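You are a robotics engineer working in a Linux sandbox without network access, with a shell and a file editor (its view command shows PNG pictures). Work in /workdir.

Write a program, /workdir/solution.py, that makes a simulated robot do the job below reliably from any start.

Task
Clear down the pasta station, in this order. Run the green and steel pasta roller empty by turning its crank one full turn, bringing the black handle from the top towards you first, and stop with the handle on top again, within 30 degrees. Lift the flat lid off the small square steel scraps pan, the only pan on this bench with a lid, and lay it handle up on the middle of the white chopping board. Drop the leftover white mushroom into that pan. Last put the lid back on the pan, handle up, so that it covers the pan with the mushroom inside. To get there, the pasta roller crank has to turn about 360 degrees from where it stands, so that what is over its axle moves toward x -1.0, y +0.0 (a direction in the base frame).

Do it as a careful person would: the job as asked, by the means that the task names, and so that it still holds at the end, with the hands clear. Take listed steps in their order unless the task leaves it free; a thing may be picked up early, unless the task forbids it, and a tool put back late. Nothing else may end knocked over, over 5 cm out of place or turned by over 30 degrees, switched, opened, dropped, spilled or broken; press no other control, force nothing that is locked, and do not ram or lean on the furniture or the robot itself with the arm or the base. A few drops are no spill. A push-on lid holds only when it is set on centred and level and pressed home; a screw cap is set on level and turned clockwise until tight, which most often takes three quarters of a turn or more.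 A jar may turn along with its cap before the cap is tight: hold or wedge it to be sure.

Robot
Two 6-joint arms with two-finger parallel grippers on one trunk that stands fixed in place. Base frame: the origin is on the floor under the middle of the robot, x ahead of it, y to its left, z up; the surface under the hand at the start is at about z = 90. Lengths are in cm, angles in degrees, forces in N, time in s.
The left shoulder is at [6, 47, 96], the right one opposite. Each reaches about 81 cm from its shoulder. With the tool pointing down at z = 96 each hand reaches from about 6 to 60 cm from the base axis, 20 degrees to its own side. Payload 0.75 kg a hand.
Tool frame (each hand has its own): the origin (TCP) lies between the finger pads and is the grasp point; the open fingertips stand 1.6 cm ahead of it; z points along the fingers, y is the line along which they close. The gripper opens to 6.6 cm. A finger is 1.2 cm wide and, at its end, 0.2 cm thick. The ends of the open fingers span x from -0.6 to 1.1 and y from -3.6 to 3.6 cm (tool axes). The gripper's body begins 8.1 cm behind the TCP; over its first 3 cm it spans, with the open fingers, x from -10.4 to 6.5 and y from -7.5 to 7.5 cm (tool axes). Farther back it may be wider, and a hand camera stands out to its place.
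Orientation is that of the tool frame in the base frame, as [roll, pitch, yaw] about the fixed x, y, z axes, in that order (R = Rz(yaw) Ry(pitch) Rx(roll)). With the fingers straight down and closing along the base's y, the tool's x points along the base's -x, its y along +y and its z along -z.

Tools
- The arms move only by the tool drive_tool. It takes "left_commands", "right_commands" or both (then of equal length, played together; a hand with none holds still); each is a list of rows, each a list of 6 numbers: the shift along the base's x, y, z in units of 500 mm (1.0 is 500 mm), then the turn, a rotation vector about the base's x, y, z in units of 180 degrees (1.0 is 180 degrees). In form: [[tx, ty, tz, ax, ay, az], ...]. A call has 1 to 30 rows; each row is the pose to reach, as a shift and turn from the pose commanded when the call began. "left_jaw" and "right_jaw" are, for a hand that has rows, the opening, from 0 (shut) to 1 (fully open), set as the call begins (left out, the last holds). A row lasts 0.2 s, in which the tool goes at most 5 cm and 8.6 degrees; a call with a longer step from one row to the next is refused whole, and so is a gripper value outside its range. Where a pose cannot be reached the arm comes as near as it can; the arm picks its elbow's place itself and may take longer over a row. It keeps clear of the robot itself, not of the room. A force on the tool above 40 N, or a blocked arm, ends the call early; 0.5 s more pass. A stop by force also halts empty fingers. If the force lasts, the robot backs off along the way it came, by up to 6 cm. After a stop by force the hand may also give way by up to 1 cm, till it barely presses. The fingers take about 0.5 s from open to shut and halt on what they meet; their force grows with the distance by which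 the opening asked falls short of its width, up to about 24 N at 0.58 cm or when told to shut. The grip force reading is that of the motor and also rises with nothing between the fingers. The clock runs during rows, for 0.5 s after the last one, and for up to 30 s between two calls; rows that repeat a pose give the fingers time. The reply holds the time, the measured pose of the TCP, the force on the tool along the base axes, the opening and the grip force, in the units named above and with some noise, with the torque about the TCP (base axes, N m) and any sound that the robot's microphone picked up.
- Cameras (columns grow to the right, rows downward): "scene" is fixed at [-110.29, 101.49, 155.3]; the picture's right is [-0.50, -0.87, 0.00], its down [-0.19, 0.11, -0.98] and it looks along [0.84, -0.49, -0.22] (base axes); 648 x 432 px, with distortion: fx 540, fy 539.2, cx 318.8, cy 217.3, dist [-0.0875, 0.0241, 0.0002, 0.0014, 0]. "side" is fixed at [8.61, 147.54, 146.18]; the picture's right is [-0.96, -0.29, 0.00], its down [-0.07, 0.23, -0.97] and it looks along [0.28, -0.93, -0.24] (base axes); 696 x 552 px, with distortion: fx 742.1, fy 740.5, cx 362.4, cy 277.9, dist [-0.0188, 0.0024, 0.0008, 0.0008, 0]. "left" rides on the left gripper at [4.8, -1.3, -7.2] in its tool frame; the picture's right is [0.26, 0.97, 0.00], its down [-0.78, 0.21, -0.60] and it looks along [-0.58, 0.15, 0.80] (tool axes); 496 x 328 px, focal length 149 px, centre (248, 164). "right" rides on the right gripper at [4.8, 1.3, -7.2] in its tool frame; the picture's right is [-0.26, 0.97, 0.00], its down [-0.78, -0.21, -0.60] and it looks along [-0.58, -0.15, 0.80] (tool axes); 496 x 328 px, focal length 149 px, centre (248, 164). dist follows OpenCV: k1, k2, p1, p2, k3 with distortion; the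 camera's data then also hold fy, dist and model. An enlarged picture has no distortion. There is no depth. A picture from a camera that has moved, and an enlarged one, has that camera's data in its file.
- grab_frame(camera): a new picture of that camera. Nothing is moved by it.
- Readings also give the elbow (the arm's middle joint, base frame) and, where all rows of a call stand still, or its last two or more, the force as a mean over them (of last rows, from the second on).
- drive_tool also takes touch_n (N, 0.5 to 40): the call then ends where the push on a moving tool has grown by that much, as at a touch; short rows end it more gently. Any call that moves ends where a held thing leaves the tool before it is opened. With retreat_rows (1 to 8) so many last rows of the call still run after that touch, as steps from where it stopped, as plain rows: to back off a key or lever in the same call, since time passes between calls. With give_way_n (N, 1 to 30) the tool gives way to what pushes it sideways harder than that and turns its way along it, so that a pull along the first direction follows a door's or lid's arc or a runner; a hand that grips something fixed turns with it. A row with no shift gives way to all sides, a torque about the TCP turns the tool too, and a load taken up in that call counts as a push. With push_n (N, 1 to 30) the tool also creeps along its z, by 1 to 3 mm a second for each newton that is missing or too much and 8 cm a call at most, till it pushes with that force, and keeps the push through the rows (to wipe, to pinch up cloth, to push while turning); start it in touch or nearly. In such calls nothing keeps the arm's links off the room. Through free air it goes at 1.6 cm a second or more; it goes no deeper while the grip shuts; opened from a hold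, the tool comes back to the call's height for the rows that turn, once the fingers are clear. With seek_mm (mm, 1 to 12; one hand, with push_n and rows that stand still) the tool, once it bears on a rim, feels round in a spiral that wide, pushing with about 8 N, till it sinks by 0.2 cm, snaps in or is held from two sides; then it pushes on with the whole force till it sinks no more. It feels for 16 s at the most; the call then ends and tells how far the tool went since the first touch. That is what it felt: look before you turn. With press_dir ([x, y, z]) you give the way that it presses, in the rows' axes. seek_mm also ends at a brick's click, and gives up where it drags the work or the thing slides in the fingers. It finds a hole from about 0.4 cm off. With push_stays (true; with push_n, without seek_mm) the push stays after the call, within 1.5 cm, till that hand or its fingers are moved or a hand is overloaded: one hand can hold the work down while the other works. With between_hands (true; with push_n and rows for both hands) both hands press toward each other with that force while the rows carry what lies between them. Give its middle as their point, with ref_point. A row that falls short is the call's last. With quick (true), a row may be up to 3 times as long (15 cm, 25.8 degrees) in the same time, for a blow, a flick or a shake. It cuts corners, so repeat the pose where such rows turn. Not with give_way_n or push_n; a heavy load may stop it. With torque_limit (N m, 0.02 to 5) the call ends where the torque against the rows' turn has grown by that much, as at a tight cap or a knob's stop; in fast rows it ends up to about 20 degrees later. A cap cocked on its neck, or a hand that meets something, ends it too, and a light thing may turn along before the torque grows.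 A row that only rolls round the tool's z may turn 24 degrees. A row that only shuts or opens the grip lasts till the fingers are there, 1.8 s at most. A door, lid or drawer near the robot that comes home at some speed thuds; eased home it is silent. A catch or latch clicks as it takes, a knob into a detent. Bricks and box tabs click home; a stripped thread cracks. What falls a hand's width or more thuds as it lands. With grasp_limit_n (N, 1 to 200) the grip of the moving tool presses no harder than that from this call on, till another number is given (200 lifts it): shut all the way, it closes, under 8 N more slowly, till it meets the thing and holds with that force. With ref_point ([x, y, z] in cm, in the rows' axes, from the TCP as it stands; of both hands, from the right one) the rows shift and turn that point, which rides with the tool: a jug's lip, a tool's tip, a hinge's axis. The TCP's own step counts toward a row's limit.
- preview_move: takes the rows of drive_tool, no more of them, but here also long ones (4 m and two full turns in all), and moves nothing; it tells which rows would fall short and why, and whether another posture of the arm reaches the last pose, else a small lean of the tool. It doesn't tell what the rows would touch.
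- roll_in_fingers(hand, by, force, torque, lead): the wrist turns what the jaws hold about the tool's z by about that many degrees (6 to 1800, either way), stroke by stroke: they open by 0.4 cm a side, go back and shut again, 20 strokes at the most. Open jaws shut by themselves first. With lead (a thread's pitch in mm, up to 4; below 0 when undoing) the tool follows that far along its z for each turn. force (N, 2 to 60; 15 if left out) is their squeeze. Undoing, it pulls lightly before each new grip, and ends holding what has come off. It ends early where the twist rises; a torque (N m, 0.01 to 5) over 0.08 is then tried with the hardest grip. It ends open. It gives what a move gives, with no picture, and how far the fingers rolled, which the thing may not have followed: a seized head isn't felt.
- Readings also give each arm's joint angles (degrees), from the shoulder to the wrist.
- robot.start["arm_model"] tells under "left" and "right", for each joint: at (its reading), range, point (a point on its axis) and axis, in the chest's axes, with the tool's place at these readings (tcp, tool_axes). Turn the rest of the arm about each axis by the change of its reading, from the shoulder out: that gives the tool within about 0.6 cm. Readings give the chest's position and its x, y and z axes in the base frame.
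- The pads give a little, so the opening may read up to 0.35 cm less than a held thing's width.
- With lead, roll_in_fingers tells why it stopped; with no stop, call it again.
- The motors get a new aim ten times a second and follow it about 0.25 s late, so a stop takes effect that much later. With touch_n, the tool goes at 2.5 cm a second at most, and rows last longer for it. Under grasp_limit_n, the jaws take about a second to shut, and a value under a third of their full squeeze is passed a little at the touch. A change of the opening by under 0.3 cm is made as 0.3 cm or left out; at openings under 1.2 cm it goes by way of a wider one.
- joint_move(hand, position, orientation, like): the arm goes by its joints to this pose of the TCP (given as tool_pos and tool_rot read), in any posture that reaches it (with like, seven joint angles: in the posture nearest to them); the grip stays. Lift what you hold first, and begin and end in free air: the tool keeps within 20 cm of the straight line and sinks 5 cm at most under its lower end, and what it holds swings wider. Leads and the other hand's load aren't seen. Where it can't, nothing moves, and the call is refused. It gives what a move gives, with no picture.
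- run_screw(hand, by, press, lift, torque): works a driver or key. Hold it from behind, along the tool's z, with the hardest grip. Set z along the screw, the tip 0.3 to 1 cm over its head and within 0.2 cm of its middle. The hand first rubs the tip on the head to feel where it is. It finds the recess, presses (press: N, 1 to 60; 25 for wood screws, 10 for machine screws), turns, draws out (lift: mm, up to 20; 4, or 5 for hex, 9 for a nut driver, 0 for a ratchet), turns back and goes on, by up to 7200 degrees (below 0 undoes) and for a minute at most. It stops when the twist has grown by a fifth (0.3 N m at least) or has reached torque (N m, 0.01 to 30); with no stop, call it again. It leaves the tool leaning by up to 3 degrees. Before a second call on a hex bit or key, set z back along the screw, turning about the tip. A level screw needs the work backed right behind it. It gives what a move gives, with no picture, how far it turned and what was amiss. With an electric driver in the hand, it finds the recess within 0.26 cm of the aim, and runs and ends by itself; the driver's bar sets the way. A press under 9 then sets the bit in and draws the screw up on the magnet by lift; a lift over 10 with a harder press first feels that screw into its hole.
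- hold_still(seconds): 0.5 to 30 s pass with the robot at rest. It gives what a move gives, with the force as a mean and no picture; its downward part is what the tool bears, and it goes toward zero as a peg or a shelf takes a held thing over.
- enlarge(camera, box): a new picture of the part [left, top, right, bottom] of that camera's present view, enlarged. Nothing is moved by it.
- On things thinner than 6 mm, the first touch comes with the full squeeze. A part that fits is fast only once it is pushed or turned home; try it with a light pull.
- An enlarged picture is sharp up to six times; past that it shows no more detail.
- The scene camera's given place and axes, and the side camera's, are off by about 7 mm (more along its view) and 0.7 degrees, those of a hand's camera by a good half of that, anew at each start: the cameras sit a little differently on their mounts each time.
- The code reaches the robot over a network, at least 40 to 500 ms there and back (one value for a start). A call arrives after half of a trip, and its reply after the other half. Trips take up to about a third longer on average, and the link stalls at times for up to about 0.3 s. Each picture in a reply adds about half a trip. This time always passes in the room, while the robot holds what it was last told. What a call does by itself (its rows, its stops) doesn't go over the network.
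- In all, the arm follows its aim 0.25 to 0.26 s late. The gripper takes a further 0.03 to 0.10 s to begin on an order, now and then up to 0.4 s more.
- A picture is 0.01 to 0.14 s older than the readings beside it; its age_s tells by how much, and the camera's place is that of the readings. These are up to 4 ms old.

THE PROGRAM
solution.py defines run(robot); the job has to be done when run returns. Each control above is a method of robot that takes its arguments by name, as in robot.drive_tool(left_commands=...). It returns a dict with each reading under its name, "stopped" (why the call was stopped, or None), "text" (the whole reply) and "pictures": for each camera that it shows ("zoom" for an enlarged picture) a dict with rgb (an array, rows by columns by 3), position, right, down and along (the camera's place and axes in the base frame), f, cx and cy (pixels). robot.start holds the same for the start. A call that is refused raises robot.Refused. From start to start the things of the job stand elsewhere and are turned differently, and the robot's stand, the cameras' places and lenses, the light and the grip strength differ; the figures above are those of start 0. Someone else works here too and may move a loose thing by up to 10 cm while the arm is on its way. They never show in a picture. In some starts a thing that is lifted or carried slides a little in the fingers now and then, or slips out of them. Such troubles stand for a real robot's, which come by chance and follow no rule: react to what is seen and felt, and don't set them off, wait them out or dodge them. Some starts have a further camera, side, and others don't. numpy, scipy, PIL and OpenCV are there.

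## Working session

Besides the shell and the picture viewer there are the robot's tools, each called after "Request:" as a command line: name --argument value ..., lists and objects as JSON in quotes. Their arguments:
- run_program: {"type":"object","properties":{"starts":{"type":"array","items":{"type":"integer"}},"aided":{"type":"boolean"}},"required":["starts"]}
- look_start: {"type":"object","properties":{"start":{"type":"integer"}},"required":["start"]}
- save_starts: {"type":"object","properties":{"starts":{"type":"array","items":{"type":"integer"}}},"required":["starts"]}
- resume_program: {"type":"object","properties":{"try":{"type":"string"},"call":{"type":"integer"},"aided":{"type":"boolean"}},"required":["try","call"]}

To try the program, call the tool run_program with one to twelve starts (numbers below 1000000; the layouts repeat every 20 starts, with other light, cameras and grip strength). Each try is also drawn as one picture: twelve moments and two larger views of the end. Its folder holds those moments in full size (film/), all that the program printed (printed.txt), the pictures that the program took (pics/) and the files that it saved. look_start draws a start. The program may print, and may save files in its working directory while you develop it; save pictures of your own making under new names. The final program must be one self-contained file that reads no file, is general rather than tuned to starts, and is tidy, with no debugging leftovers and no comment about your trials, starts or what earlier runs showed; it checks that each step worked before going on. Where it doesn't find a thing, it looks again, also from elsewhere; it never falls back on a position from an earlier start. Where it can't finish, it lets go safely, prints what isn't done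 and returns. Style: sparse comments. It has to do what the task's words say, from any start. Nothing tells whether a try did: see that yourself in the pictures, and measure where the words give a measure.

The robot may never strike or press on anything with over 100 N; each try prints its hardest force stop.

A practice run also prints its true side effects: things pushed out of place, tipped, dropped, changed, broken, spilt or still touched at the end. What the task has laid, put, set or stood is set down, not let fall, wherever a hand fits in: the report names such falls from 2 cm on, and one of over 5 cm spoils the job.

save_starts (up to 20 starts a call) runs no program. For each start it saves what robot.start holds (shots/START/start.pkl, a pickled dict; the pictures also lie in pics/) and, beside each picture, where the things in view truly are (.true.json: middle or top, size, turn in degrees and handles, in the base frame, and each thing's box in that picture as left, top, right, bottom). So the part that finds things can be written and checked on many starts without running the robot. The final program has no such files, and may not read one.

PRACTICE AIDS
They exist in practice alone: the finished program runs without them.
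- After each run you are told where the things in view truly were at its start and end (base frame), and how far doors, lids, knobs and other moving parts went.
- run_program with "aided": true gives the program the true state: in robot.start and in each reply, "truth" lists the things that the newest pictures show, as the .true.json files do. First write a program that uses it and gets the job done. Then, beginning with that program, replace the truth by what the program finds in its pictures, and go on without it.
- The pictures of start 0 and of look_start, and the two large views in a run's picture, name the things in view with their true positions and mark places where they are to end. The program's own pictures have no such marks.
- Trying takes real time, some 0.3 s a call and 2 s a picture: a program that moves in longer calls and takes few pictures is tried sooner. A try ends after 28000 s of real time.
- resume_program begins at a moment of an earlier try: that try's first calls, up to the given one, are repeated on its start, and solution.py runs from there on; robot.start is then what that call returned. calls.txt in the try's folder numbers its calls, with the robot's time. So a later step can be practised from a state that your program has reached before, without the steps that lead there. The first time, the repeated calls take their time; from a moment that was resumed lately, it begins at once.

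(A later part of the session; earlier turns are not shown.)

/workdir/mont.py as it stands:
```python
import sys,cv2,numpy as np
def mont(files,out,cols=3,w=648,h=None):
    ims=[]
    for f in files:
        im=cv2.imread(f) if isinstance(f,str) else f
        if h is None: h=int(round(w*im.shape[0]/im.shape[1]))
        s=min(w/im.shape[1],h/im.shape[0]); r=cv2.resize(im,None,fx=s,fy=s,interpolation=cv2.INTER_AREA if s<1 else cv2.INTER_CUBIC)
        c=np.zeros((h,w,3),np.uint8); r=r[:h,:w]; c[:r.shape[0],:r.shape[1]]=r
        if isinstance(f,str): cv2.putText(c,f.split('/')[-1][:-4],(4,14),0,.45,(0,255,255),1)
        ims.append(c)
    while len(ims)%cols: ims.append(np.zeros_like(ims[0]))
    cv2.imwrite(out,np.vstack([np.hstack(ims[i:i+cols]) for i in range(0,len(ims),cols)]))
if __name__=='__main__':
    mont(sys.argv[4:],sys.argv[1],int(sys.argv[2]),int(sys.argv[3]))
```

View /tmp/m029a.png

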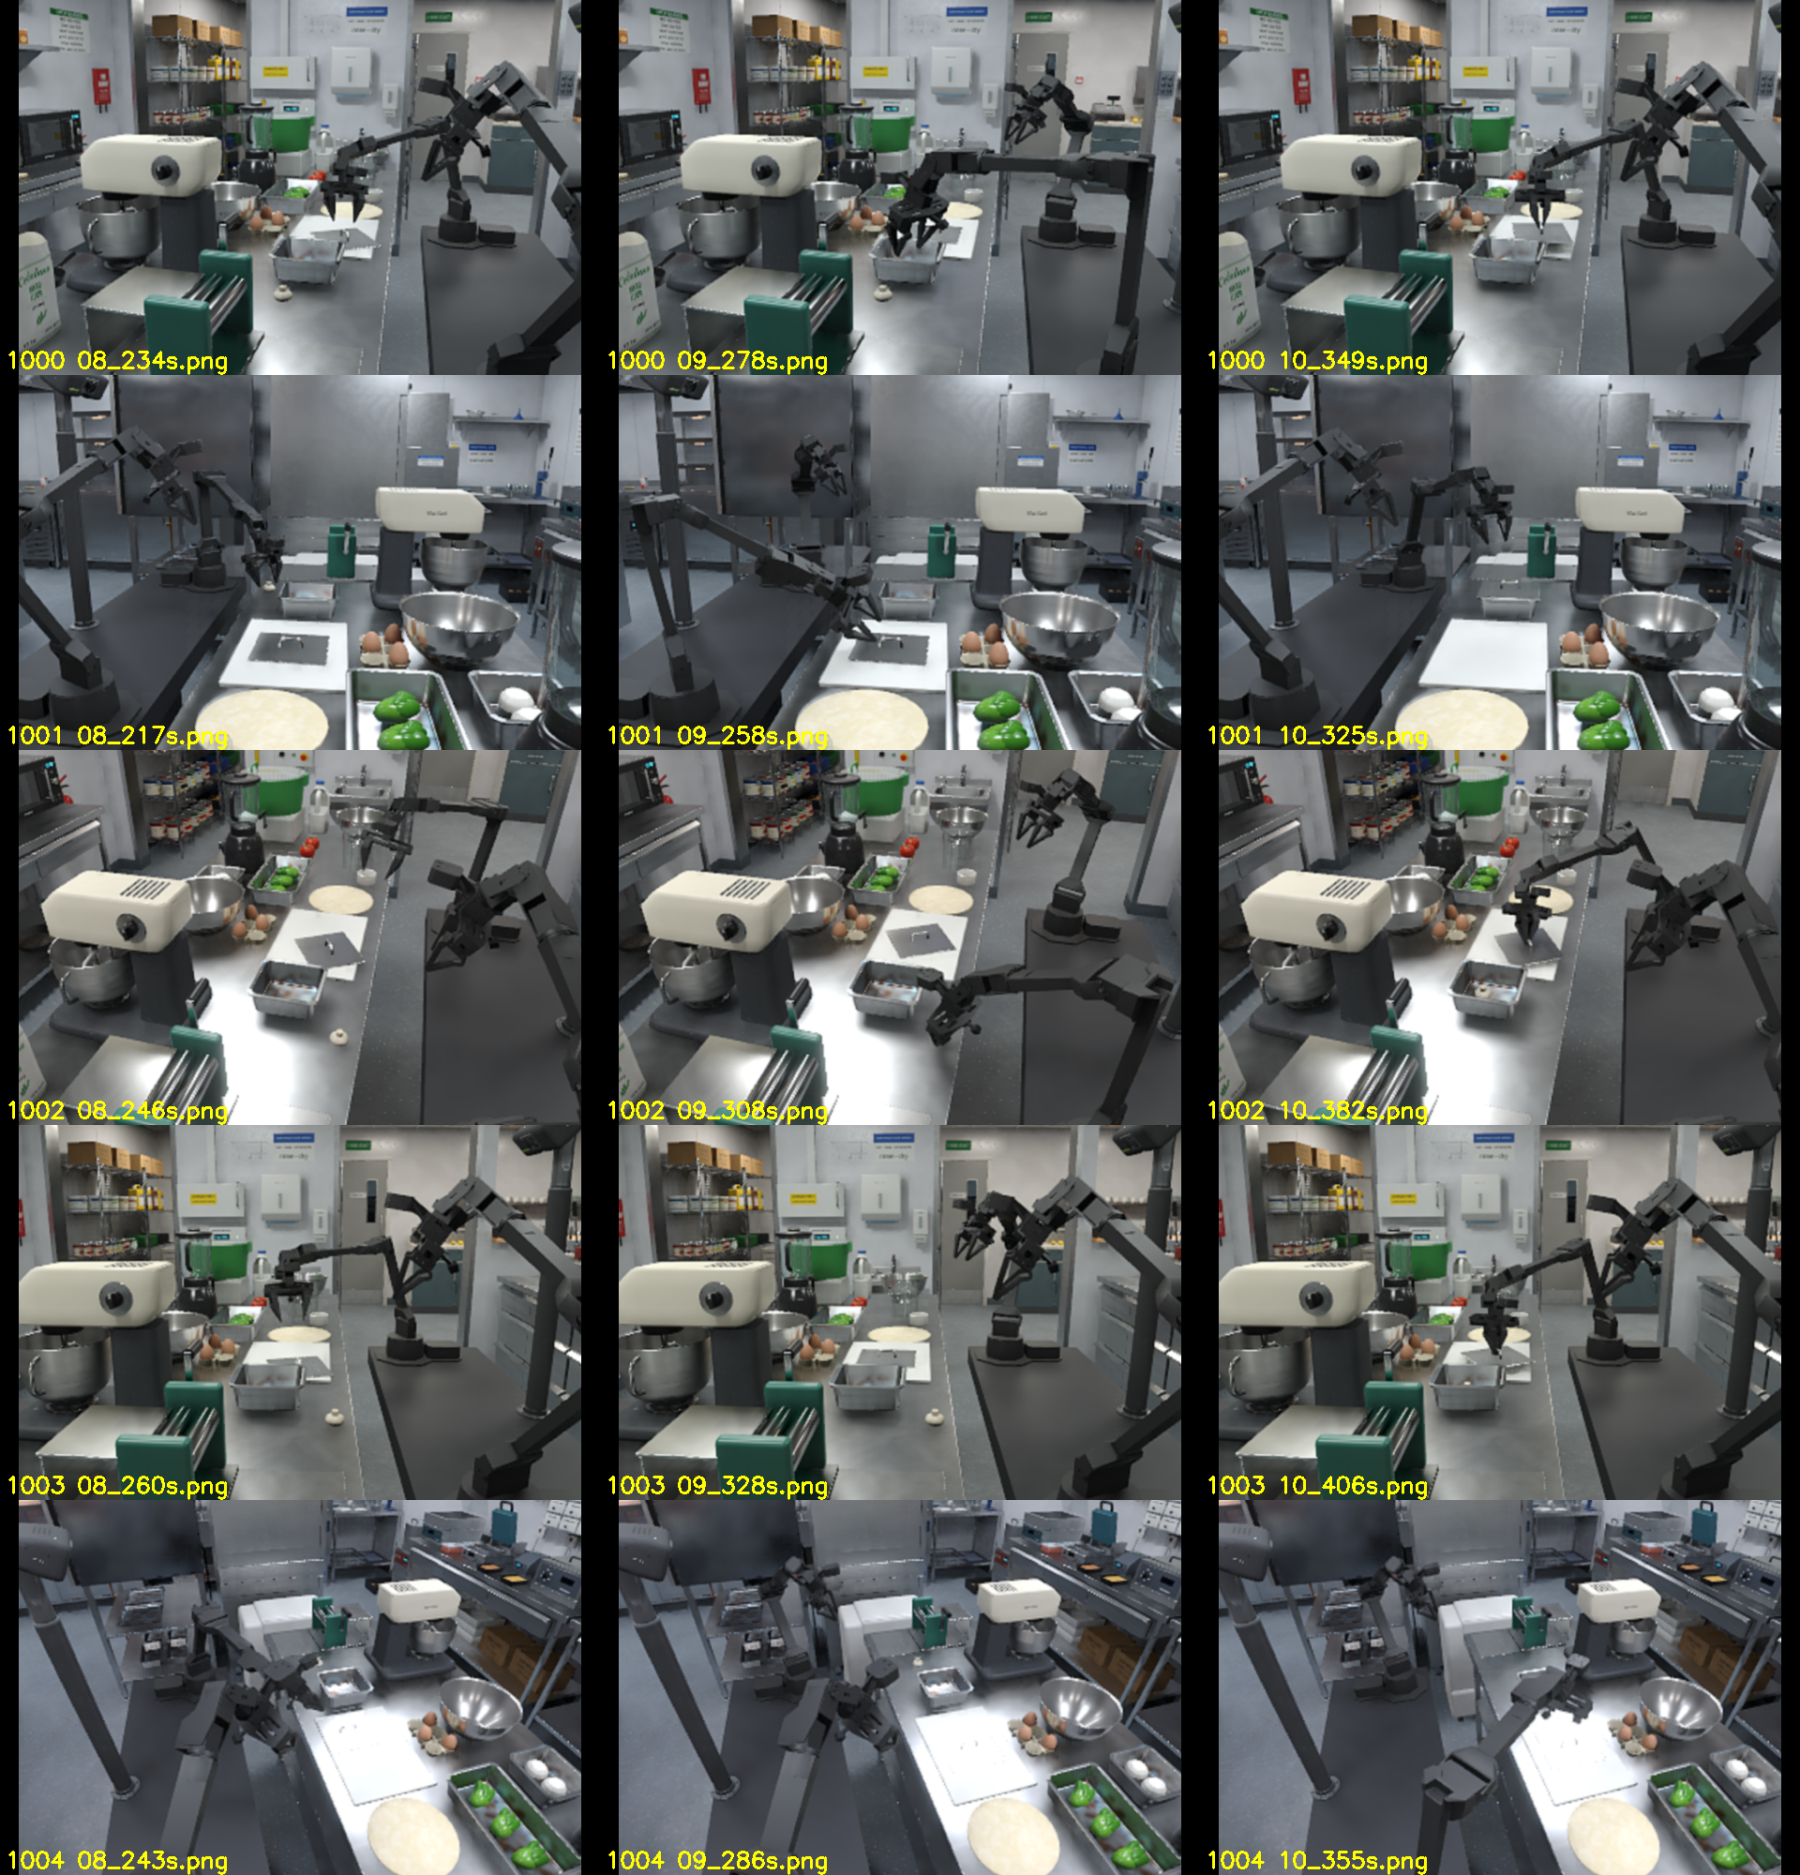

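View /tmp/m029b.png

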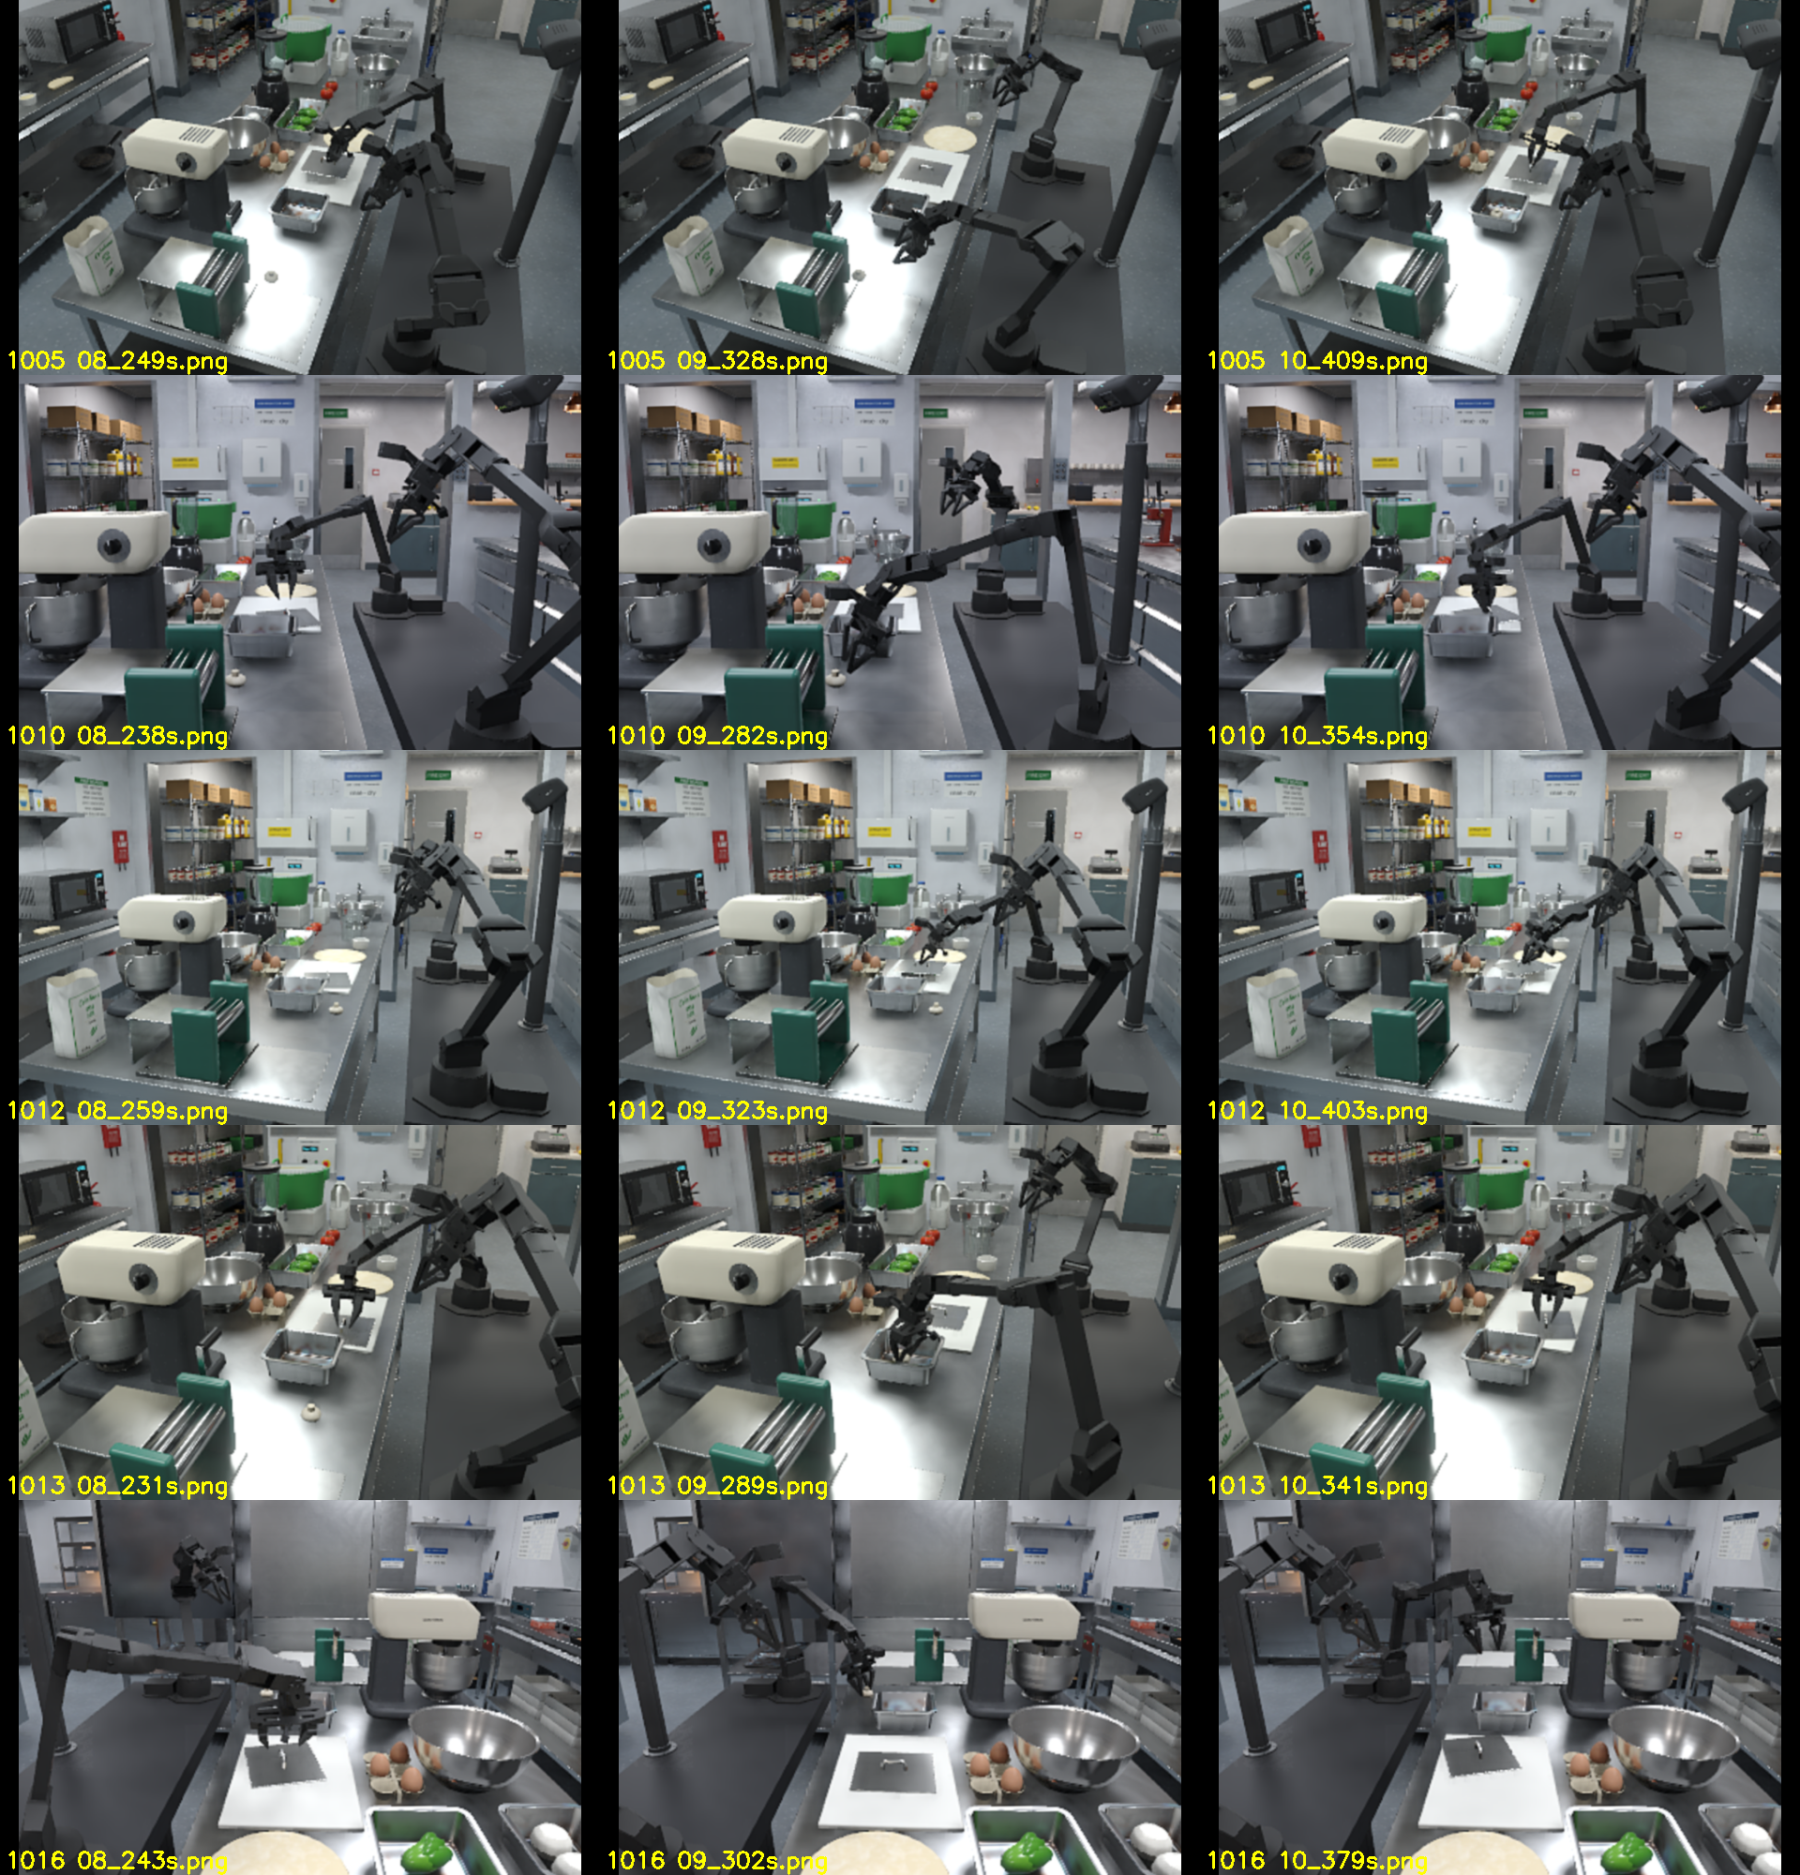

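```bash
cd /workdir && for d in runs/029_*; do echo $d: $(ls $d/pics | grep png | grep -v '^000' | grep -v zoom | sed 's/.png//; s/_left/L/; s/_right/R/' | tr '\n' ' '); done; cat runs/029_start1001/pics/004_left.json
```

```text
runs/029_start1000: 004L 008L 012L 015L 019L 023L 026R 030R 035L 040L 120L 122L 127L 136L 149R 155R 165R 174R 176R 180L 183L 192L 199L 201L 206R 212R 223R 235L 238L 242L 251L 260L
runs/029_start1001: 004L 007L 011L 015L 018L 022L 024L 027L 030R 034R 040L 044L 120L 124R 127R 136R 146R 148R 151L 155L 163L 172L 174L 179R 182R 186R 193R 203R 208L 212L 220L 229L 233L 236L 246L 254L
runs/029_start1002: 004L 008L 011L 015L 019L 023L 025L 028L 031R 035R 041L 044L 136L 138L 142L 151L 165R 168R 180R 191R 193R 196L 200L 208L 217L 219L 223R 226R 230R 233R 236R 246R 260L 263L 266L 276L 287L
runs/029_start1003: 004L 008L 012L 015L 019L 025L 029L 032L 035L 038L 041R 045R 051L 054L 131L 134L 138L 148L 163R 167R 172R 176R 179R 190R 198R 200R 204L 207L 215L 223L 226L 230R 233R 243R 258L 261L 265L 274L 284L
runs/029_start1004: 004L 009L 013L 016L 020L 024L 027L 031R 034R 041L 046L 154L 158L 161L 169L 180R 186R 193R 202R 204R 208L 211L 220L 227L 230L 234R 241R 254R 257R 260R 268R 278L 281L 285L 293L 301L
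runs/029_start1005: 004L 008L 012L 015L 019L 023L 026R 030R 036L 041L 114L 116L 120L 130L 146R 149R 160R 170R 172R 175L 178L 189L 192L 196L 200L 203L 217L 219L 221L 224L 229L 237L 245L 247L 252R 257R 267R 278L 281L 287L 297L 308L
runs/029_start1010: 004L 008L 012L 015L 019L 023L 026R 030R 036L 039L 114L 117L 120L 130L 143R 147R 158R 169R 171R 174L 178L 185L 194L 196L 201R 205R 215R 227L 231L 235L 244L 252L
runs/029_start1012: 004L 008L 012L 018L 022L 026L 030L 033L 036L 039L 042R 046R 052L 057L 143L 146L 150L 159L 174R 178R 193R 196R 200R 208R 217R 219R 223L 228L 235L 245L 247L 252R 255R 265R 278L 281L 287L 295L 306L
runs/029_start1013: 004L 008L 012L 016L 020L 023L 027L 030L 033R 037R 043L 046L 107L 110L 113L 123L 137R 140R 151R 160R 162R 165L 169L 177L 185L 187L 192R 195R 205R 216L 220L 225L 234L 242L
runs/029_start1016: 004L 008L 011L 015L 019L 023L 026L 031L 034R 038R 044L 050L 123L 126L 130L 141L 156R 159R 162R 166R 175R 185R 187R 190L 193L 207L 216L 218L 222R 225R 235R 249L 252L 256L 269L 272L 276L 280L 288L 298L
{"position": [13.96, 33.68, 125.46], "right": [-0.0409, 0.9898, -0.1364], "down": [0.3169, 0.1422, 0.9377], "along": [0.9476, -0.0049, -0.3195], "f": 148.6, "cx": 248.0, "cy": 164.0, "age_s": 0.11}
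```

```bash
cd /workdir && python3 - <<'E'
import glob,cv2
from mont import mont
pick={1000:174,1001:146,1002:191,1003:198,1004:202,1005:170,1010:169,1012:217,1013:160,1016:185}
ims=[]
for s,n in pick.items():
    im=cv2.imread(f'runs/029_start{s}/pics/{n+1:03d}_zoom.png')
    cv2.putText(im,str(s),(5,30),0,1.0,(0,255,255),2); ims.append(im)
mont(ims,'/tmp/m029c.png',4,480)
E
```

```text
(no output)
```

View /tmp/m029c.png

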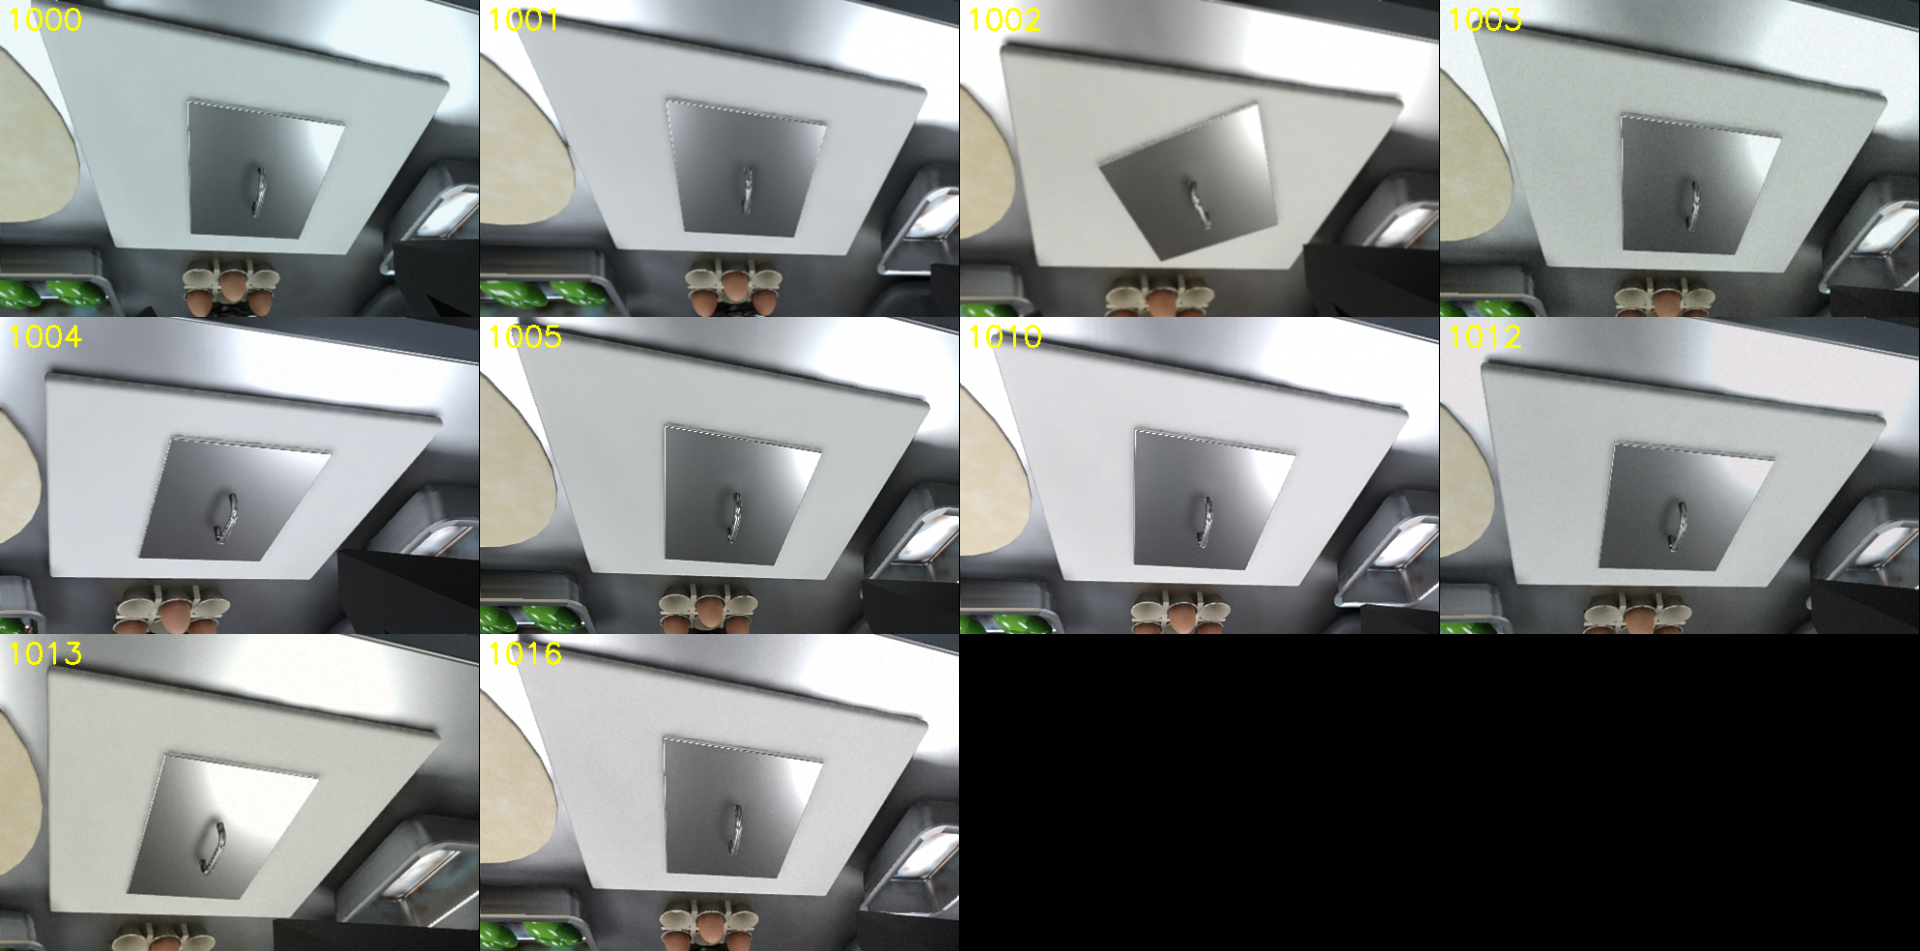

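```bash
cd /workdir && cat src/mk.sh && tail -c 200 src/c_things.py | cat -A | tail -4 && head -3 src/d_arm.py
```

```text
#!/bin/bash
cd /workdir/src; cat a_base.py b_view.py c_things.py d_arm.py e_job.py "$@" > ../solution.py; python3 -m py_compile ../solution.py
        pose = poses[step.mean(1).argmax()]$
        if mushroom_likeness(zoom, pose[None], at.get("mushroom"))[0] > 0.06:$
            return pose$
    return None$
def gripper_hull(width):
    """Points on the gripper's skin, in the frame of a tool pose."""
    points = [grid([-3.3, 3.3], np.linspace(-7.5, 7.5, 5), [-8.1, -10.5]), grid(6.5, [-3, 0, 3], [-7.2, -9.5]),
```

```bash
cd /workdir && sed -n 792,824p solution.py
```

```text
        return pose is not None

    def look_down(self, name, arm):
        x, y, z = self.at[name][:3]
        heading = np.degrees(np.arctan2(y - arm.shoulder[1], x - arm.shoulder[0]))
        views = np.array([backed(leaning(x, y, max(z, PAN_TOP), heading, lean), 16) for lean in range(15, 51, 5)])
        self.bring(arm, views[np.minimum(arm.leeway(views), 1).argmax()])
        return self.sight(name, arm)

    def seek(self, name, first):
        """Goes from lookout to lookout till a thing shows where it has shown before, or no lookout is left."""
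        before, sightings = [self.at[name]] if name in self.at else [], []
        for arm, lookout in [(arm, place) for arm in (first, self.other(first)) for place in LOOKOUTS[arm.side]]:
            self.bring(arm, leaning(*lookout))
            pose = spot(arm, name, self.at)
            if pose is not None:
                sightings.append(pose)
                if any(apart(pose, other) < 3 for other in before + sightings[:-1]):
                    break
        if sightings:
            self.note(name, sightings[-1])
        return bool(sightings)

    def find(self, name, arm, from_above=False):
        if not (from_above and self.look_down(name, arm) or self.seek(name, arm)):
            raise Stuck(f"the {name} is nowhere to be seen")

    def approach(self, name, plan, distances):
        """Closes in on a thing, looking again on the way; plan() gives the arm and its grip.

        A thing that won't show from near is in the end taken where the lookouts have just seen it."""
        for looks in (2, 2, 2, 1, 1, 0):
            arm, grip = plan()
```

```bash
cd /workdir && cp solution.py /tmp/solution_029.py && printf '\n\n' >> src/c_things.py && bash src/mk.sh && diff /tmp/solution_029.py solution.py; python3 - <<'E'
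import ast
print(ast.dump(ast.parse(open('/tmp/solution_029.py').read()))==ast.dump(ast.parse(open('/workdir/solution.py').read())))
E
md5sum solution.py
```

```text
523a524,525
> 
> 
True
8a31c2ceef4d47f90924fa84de1562ee  solution.py
```

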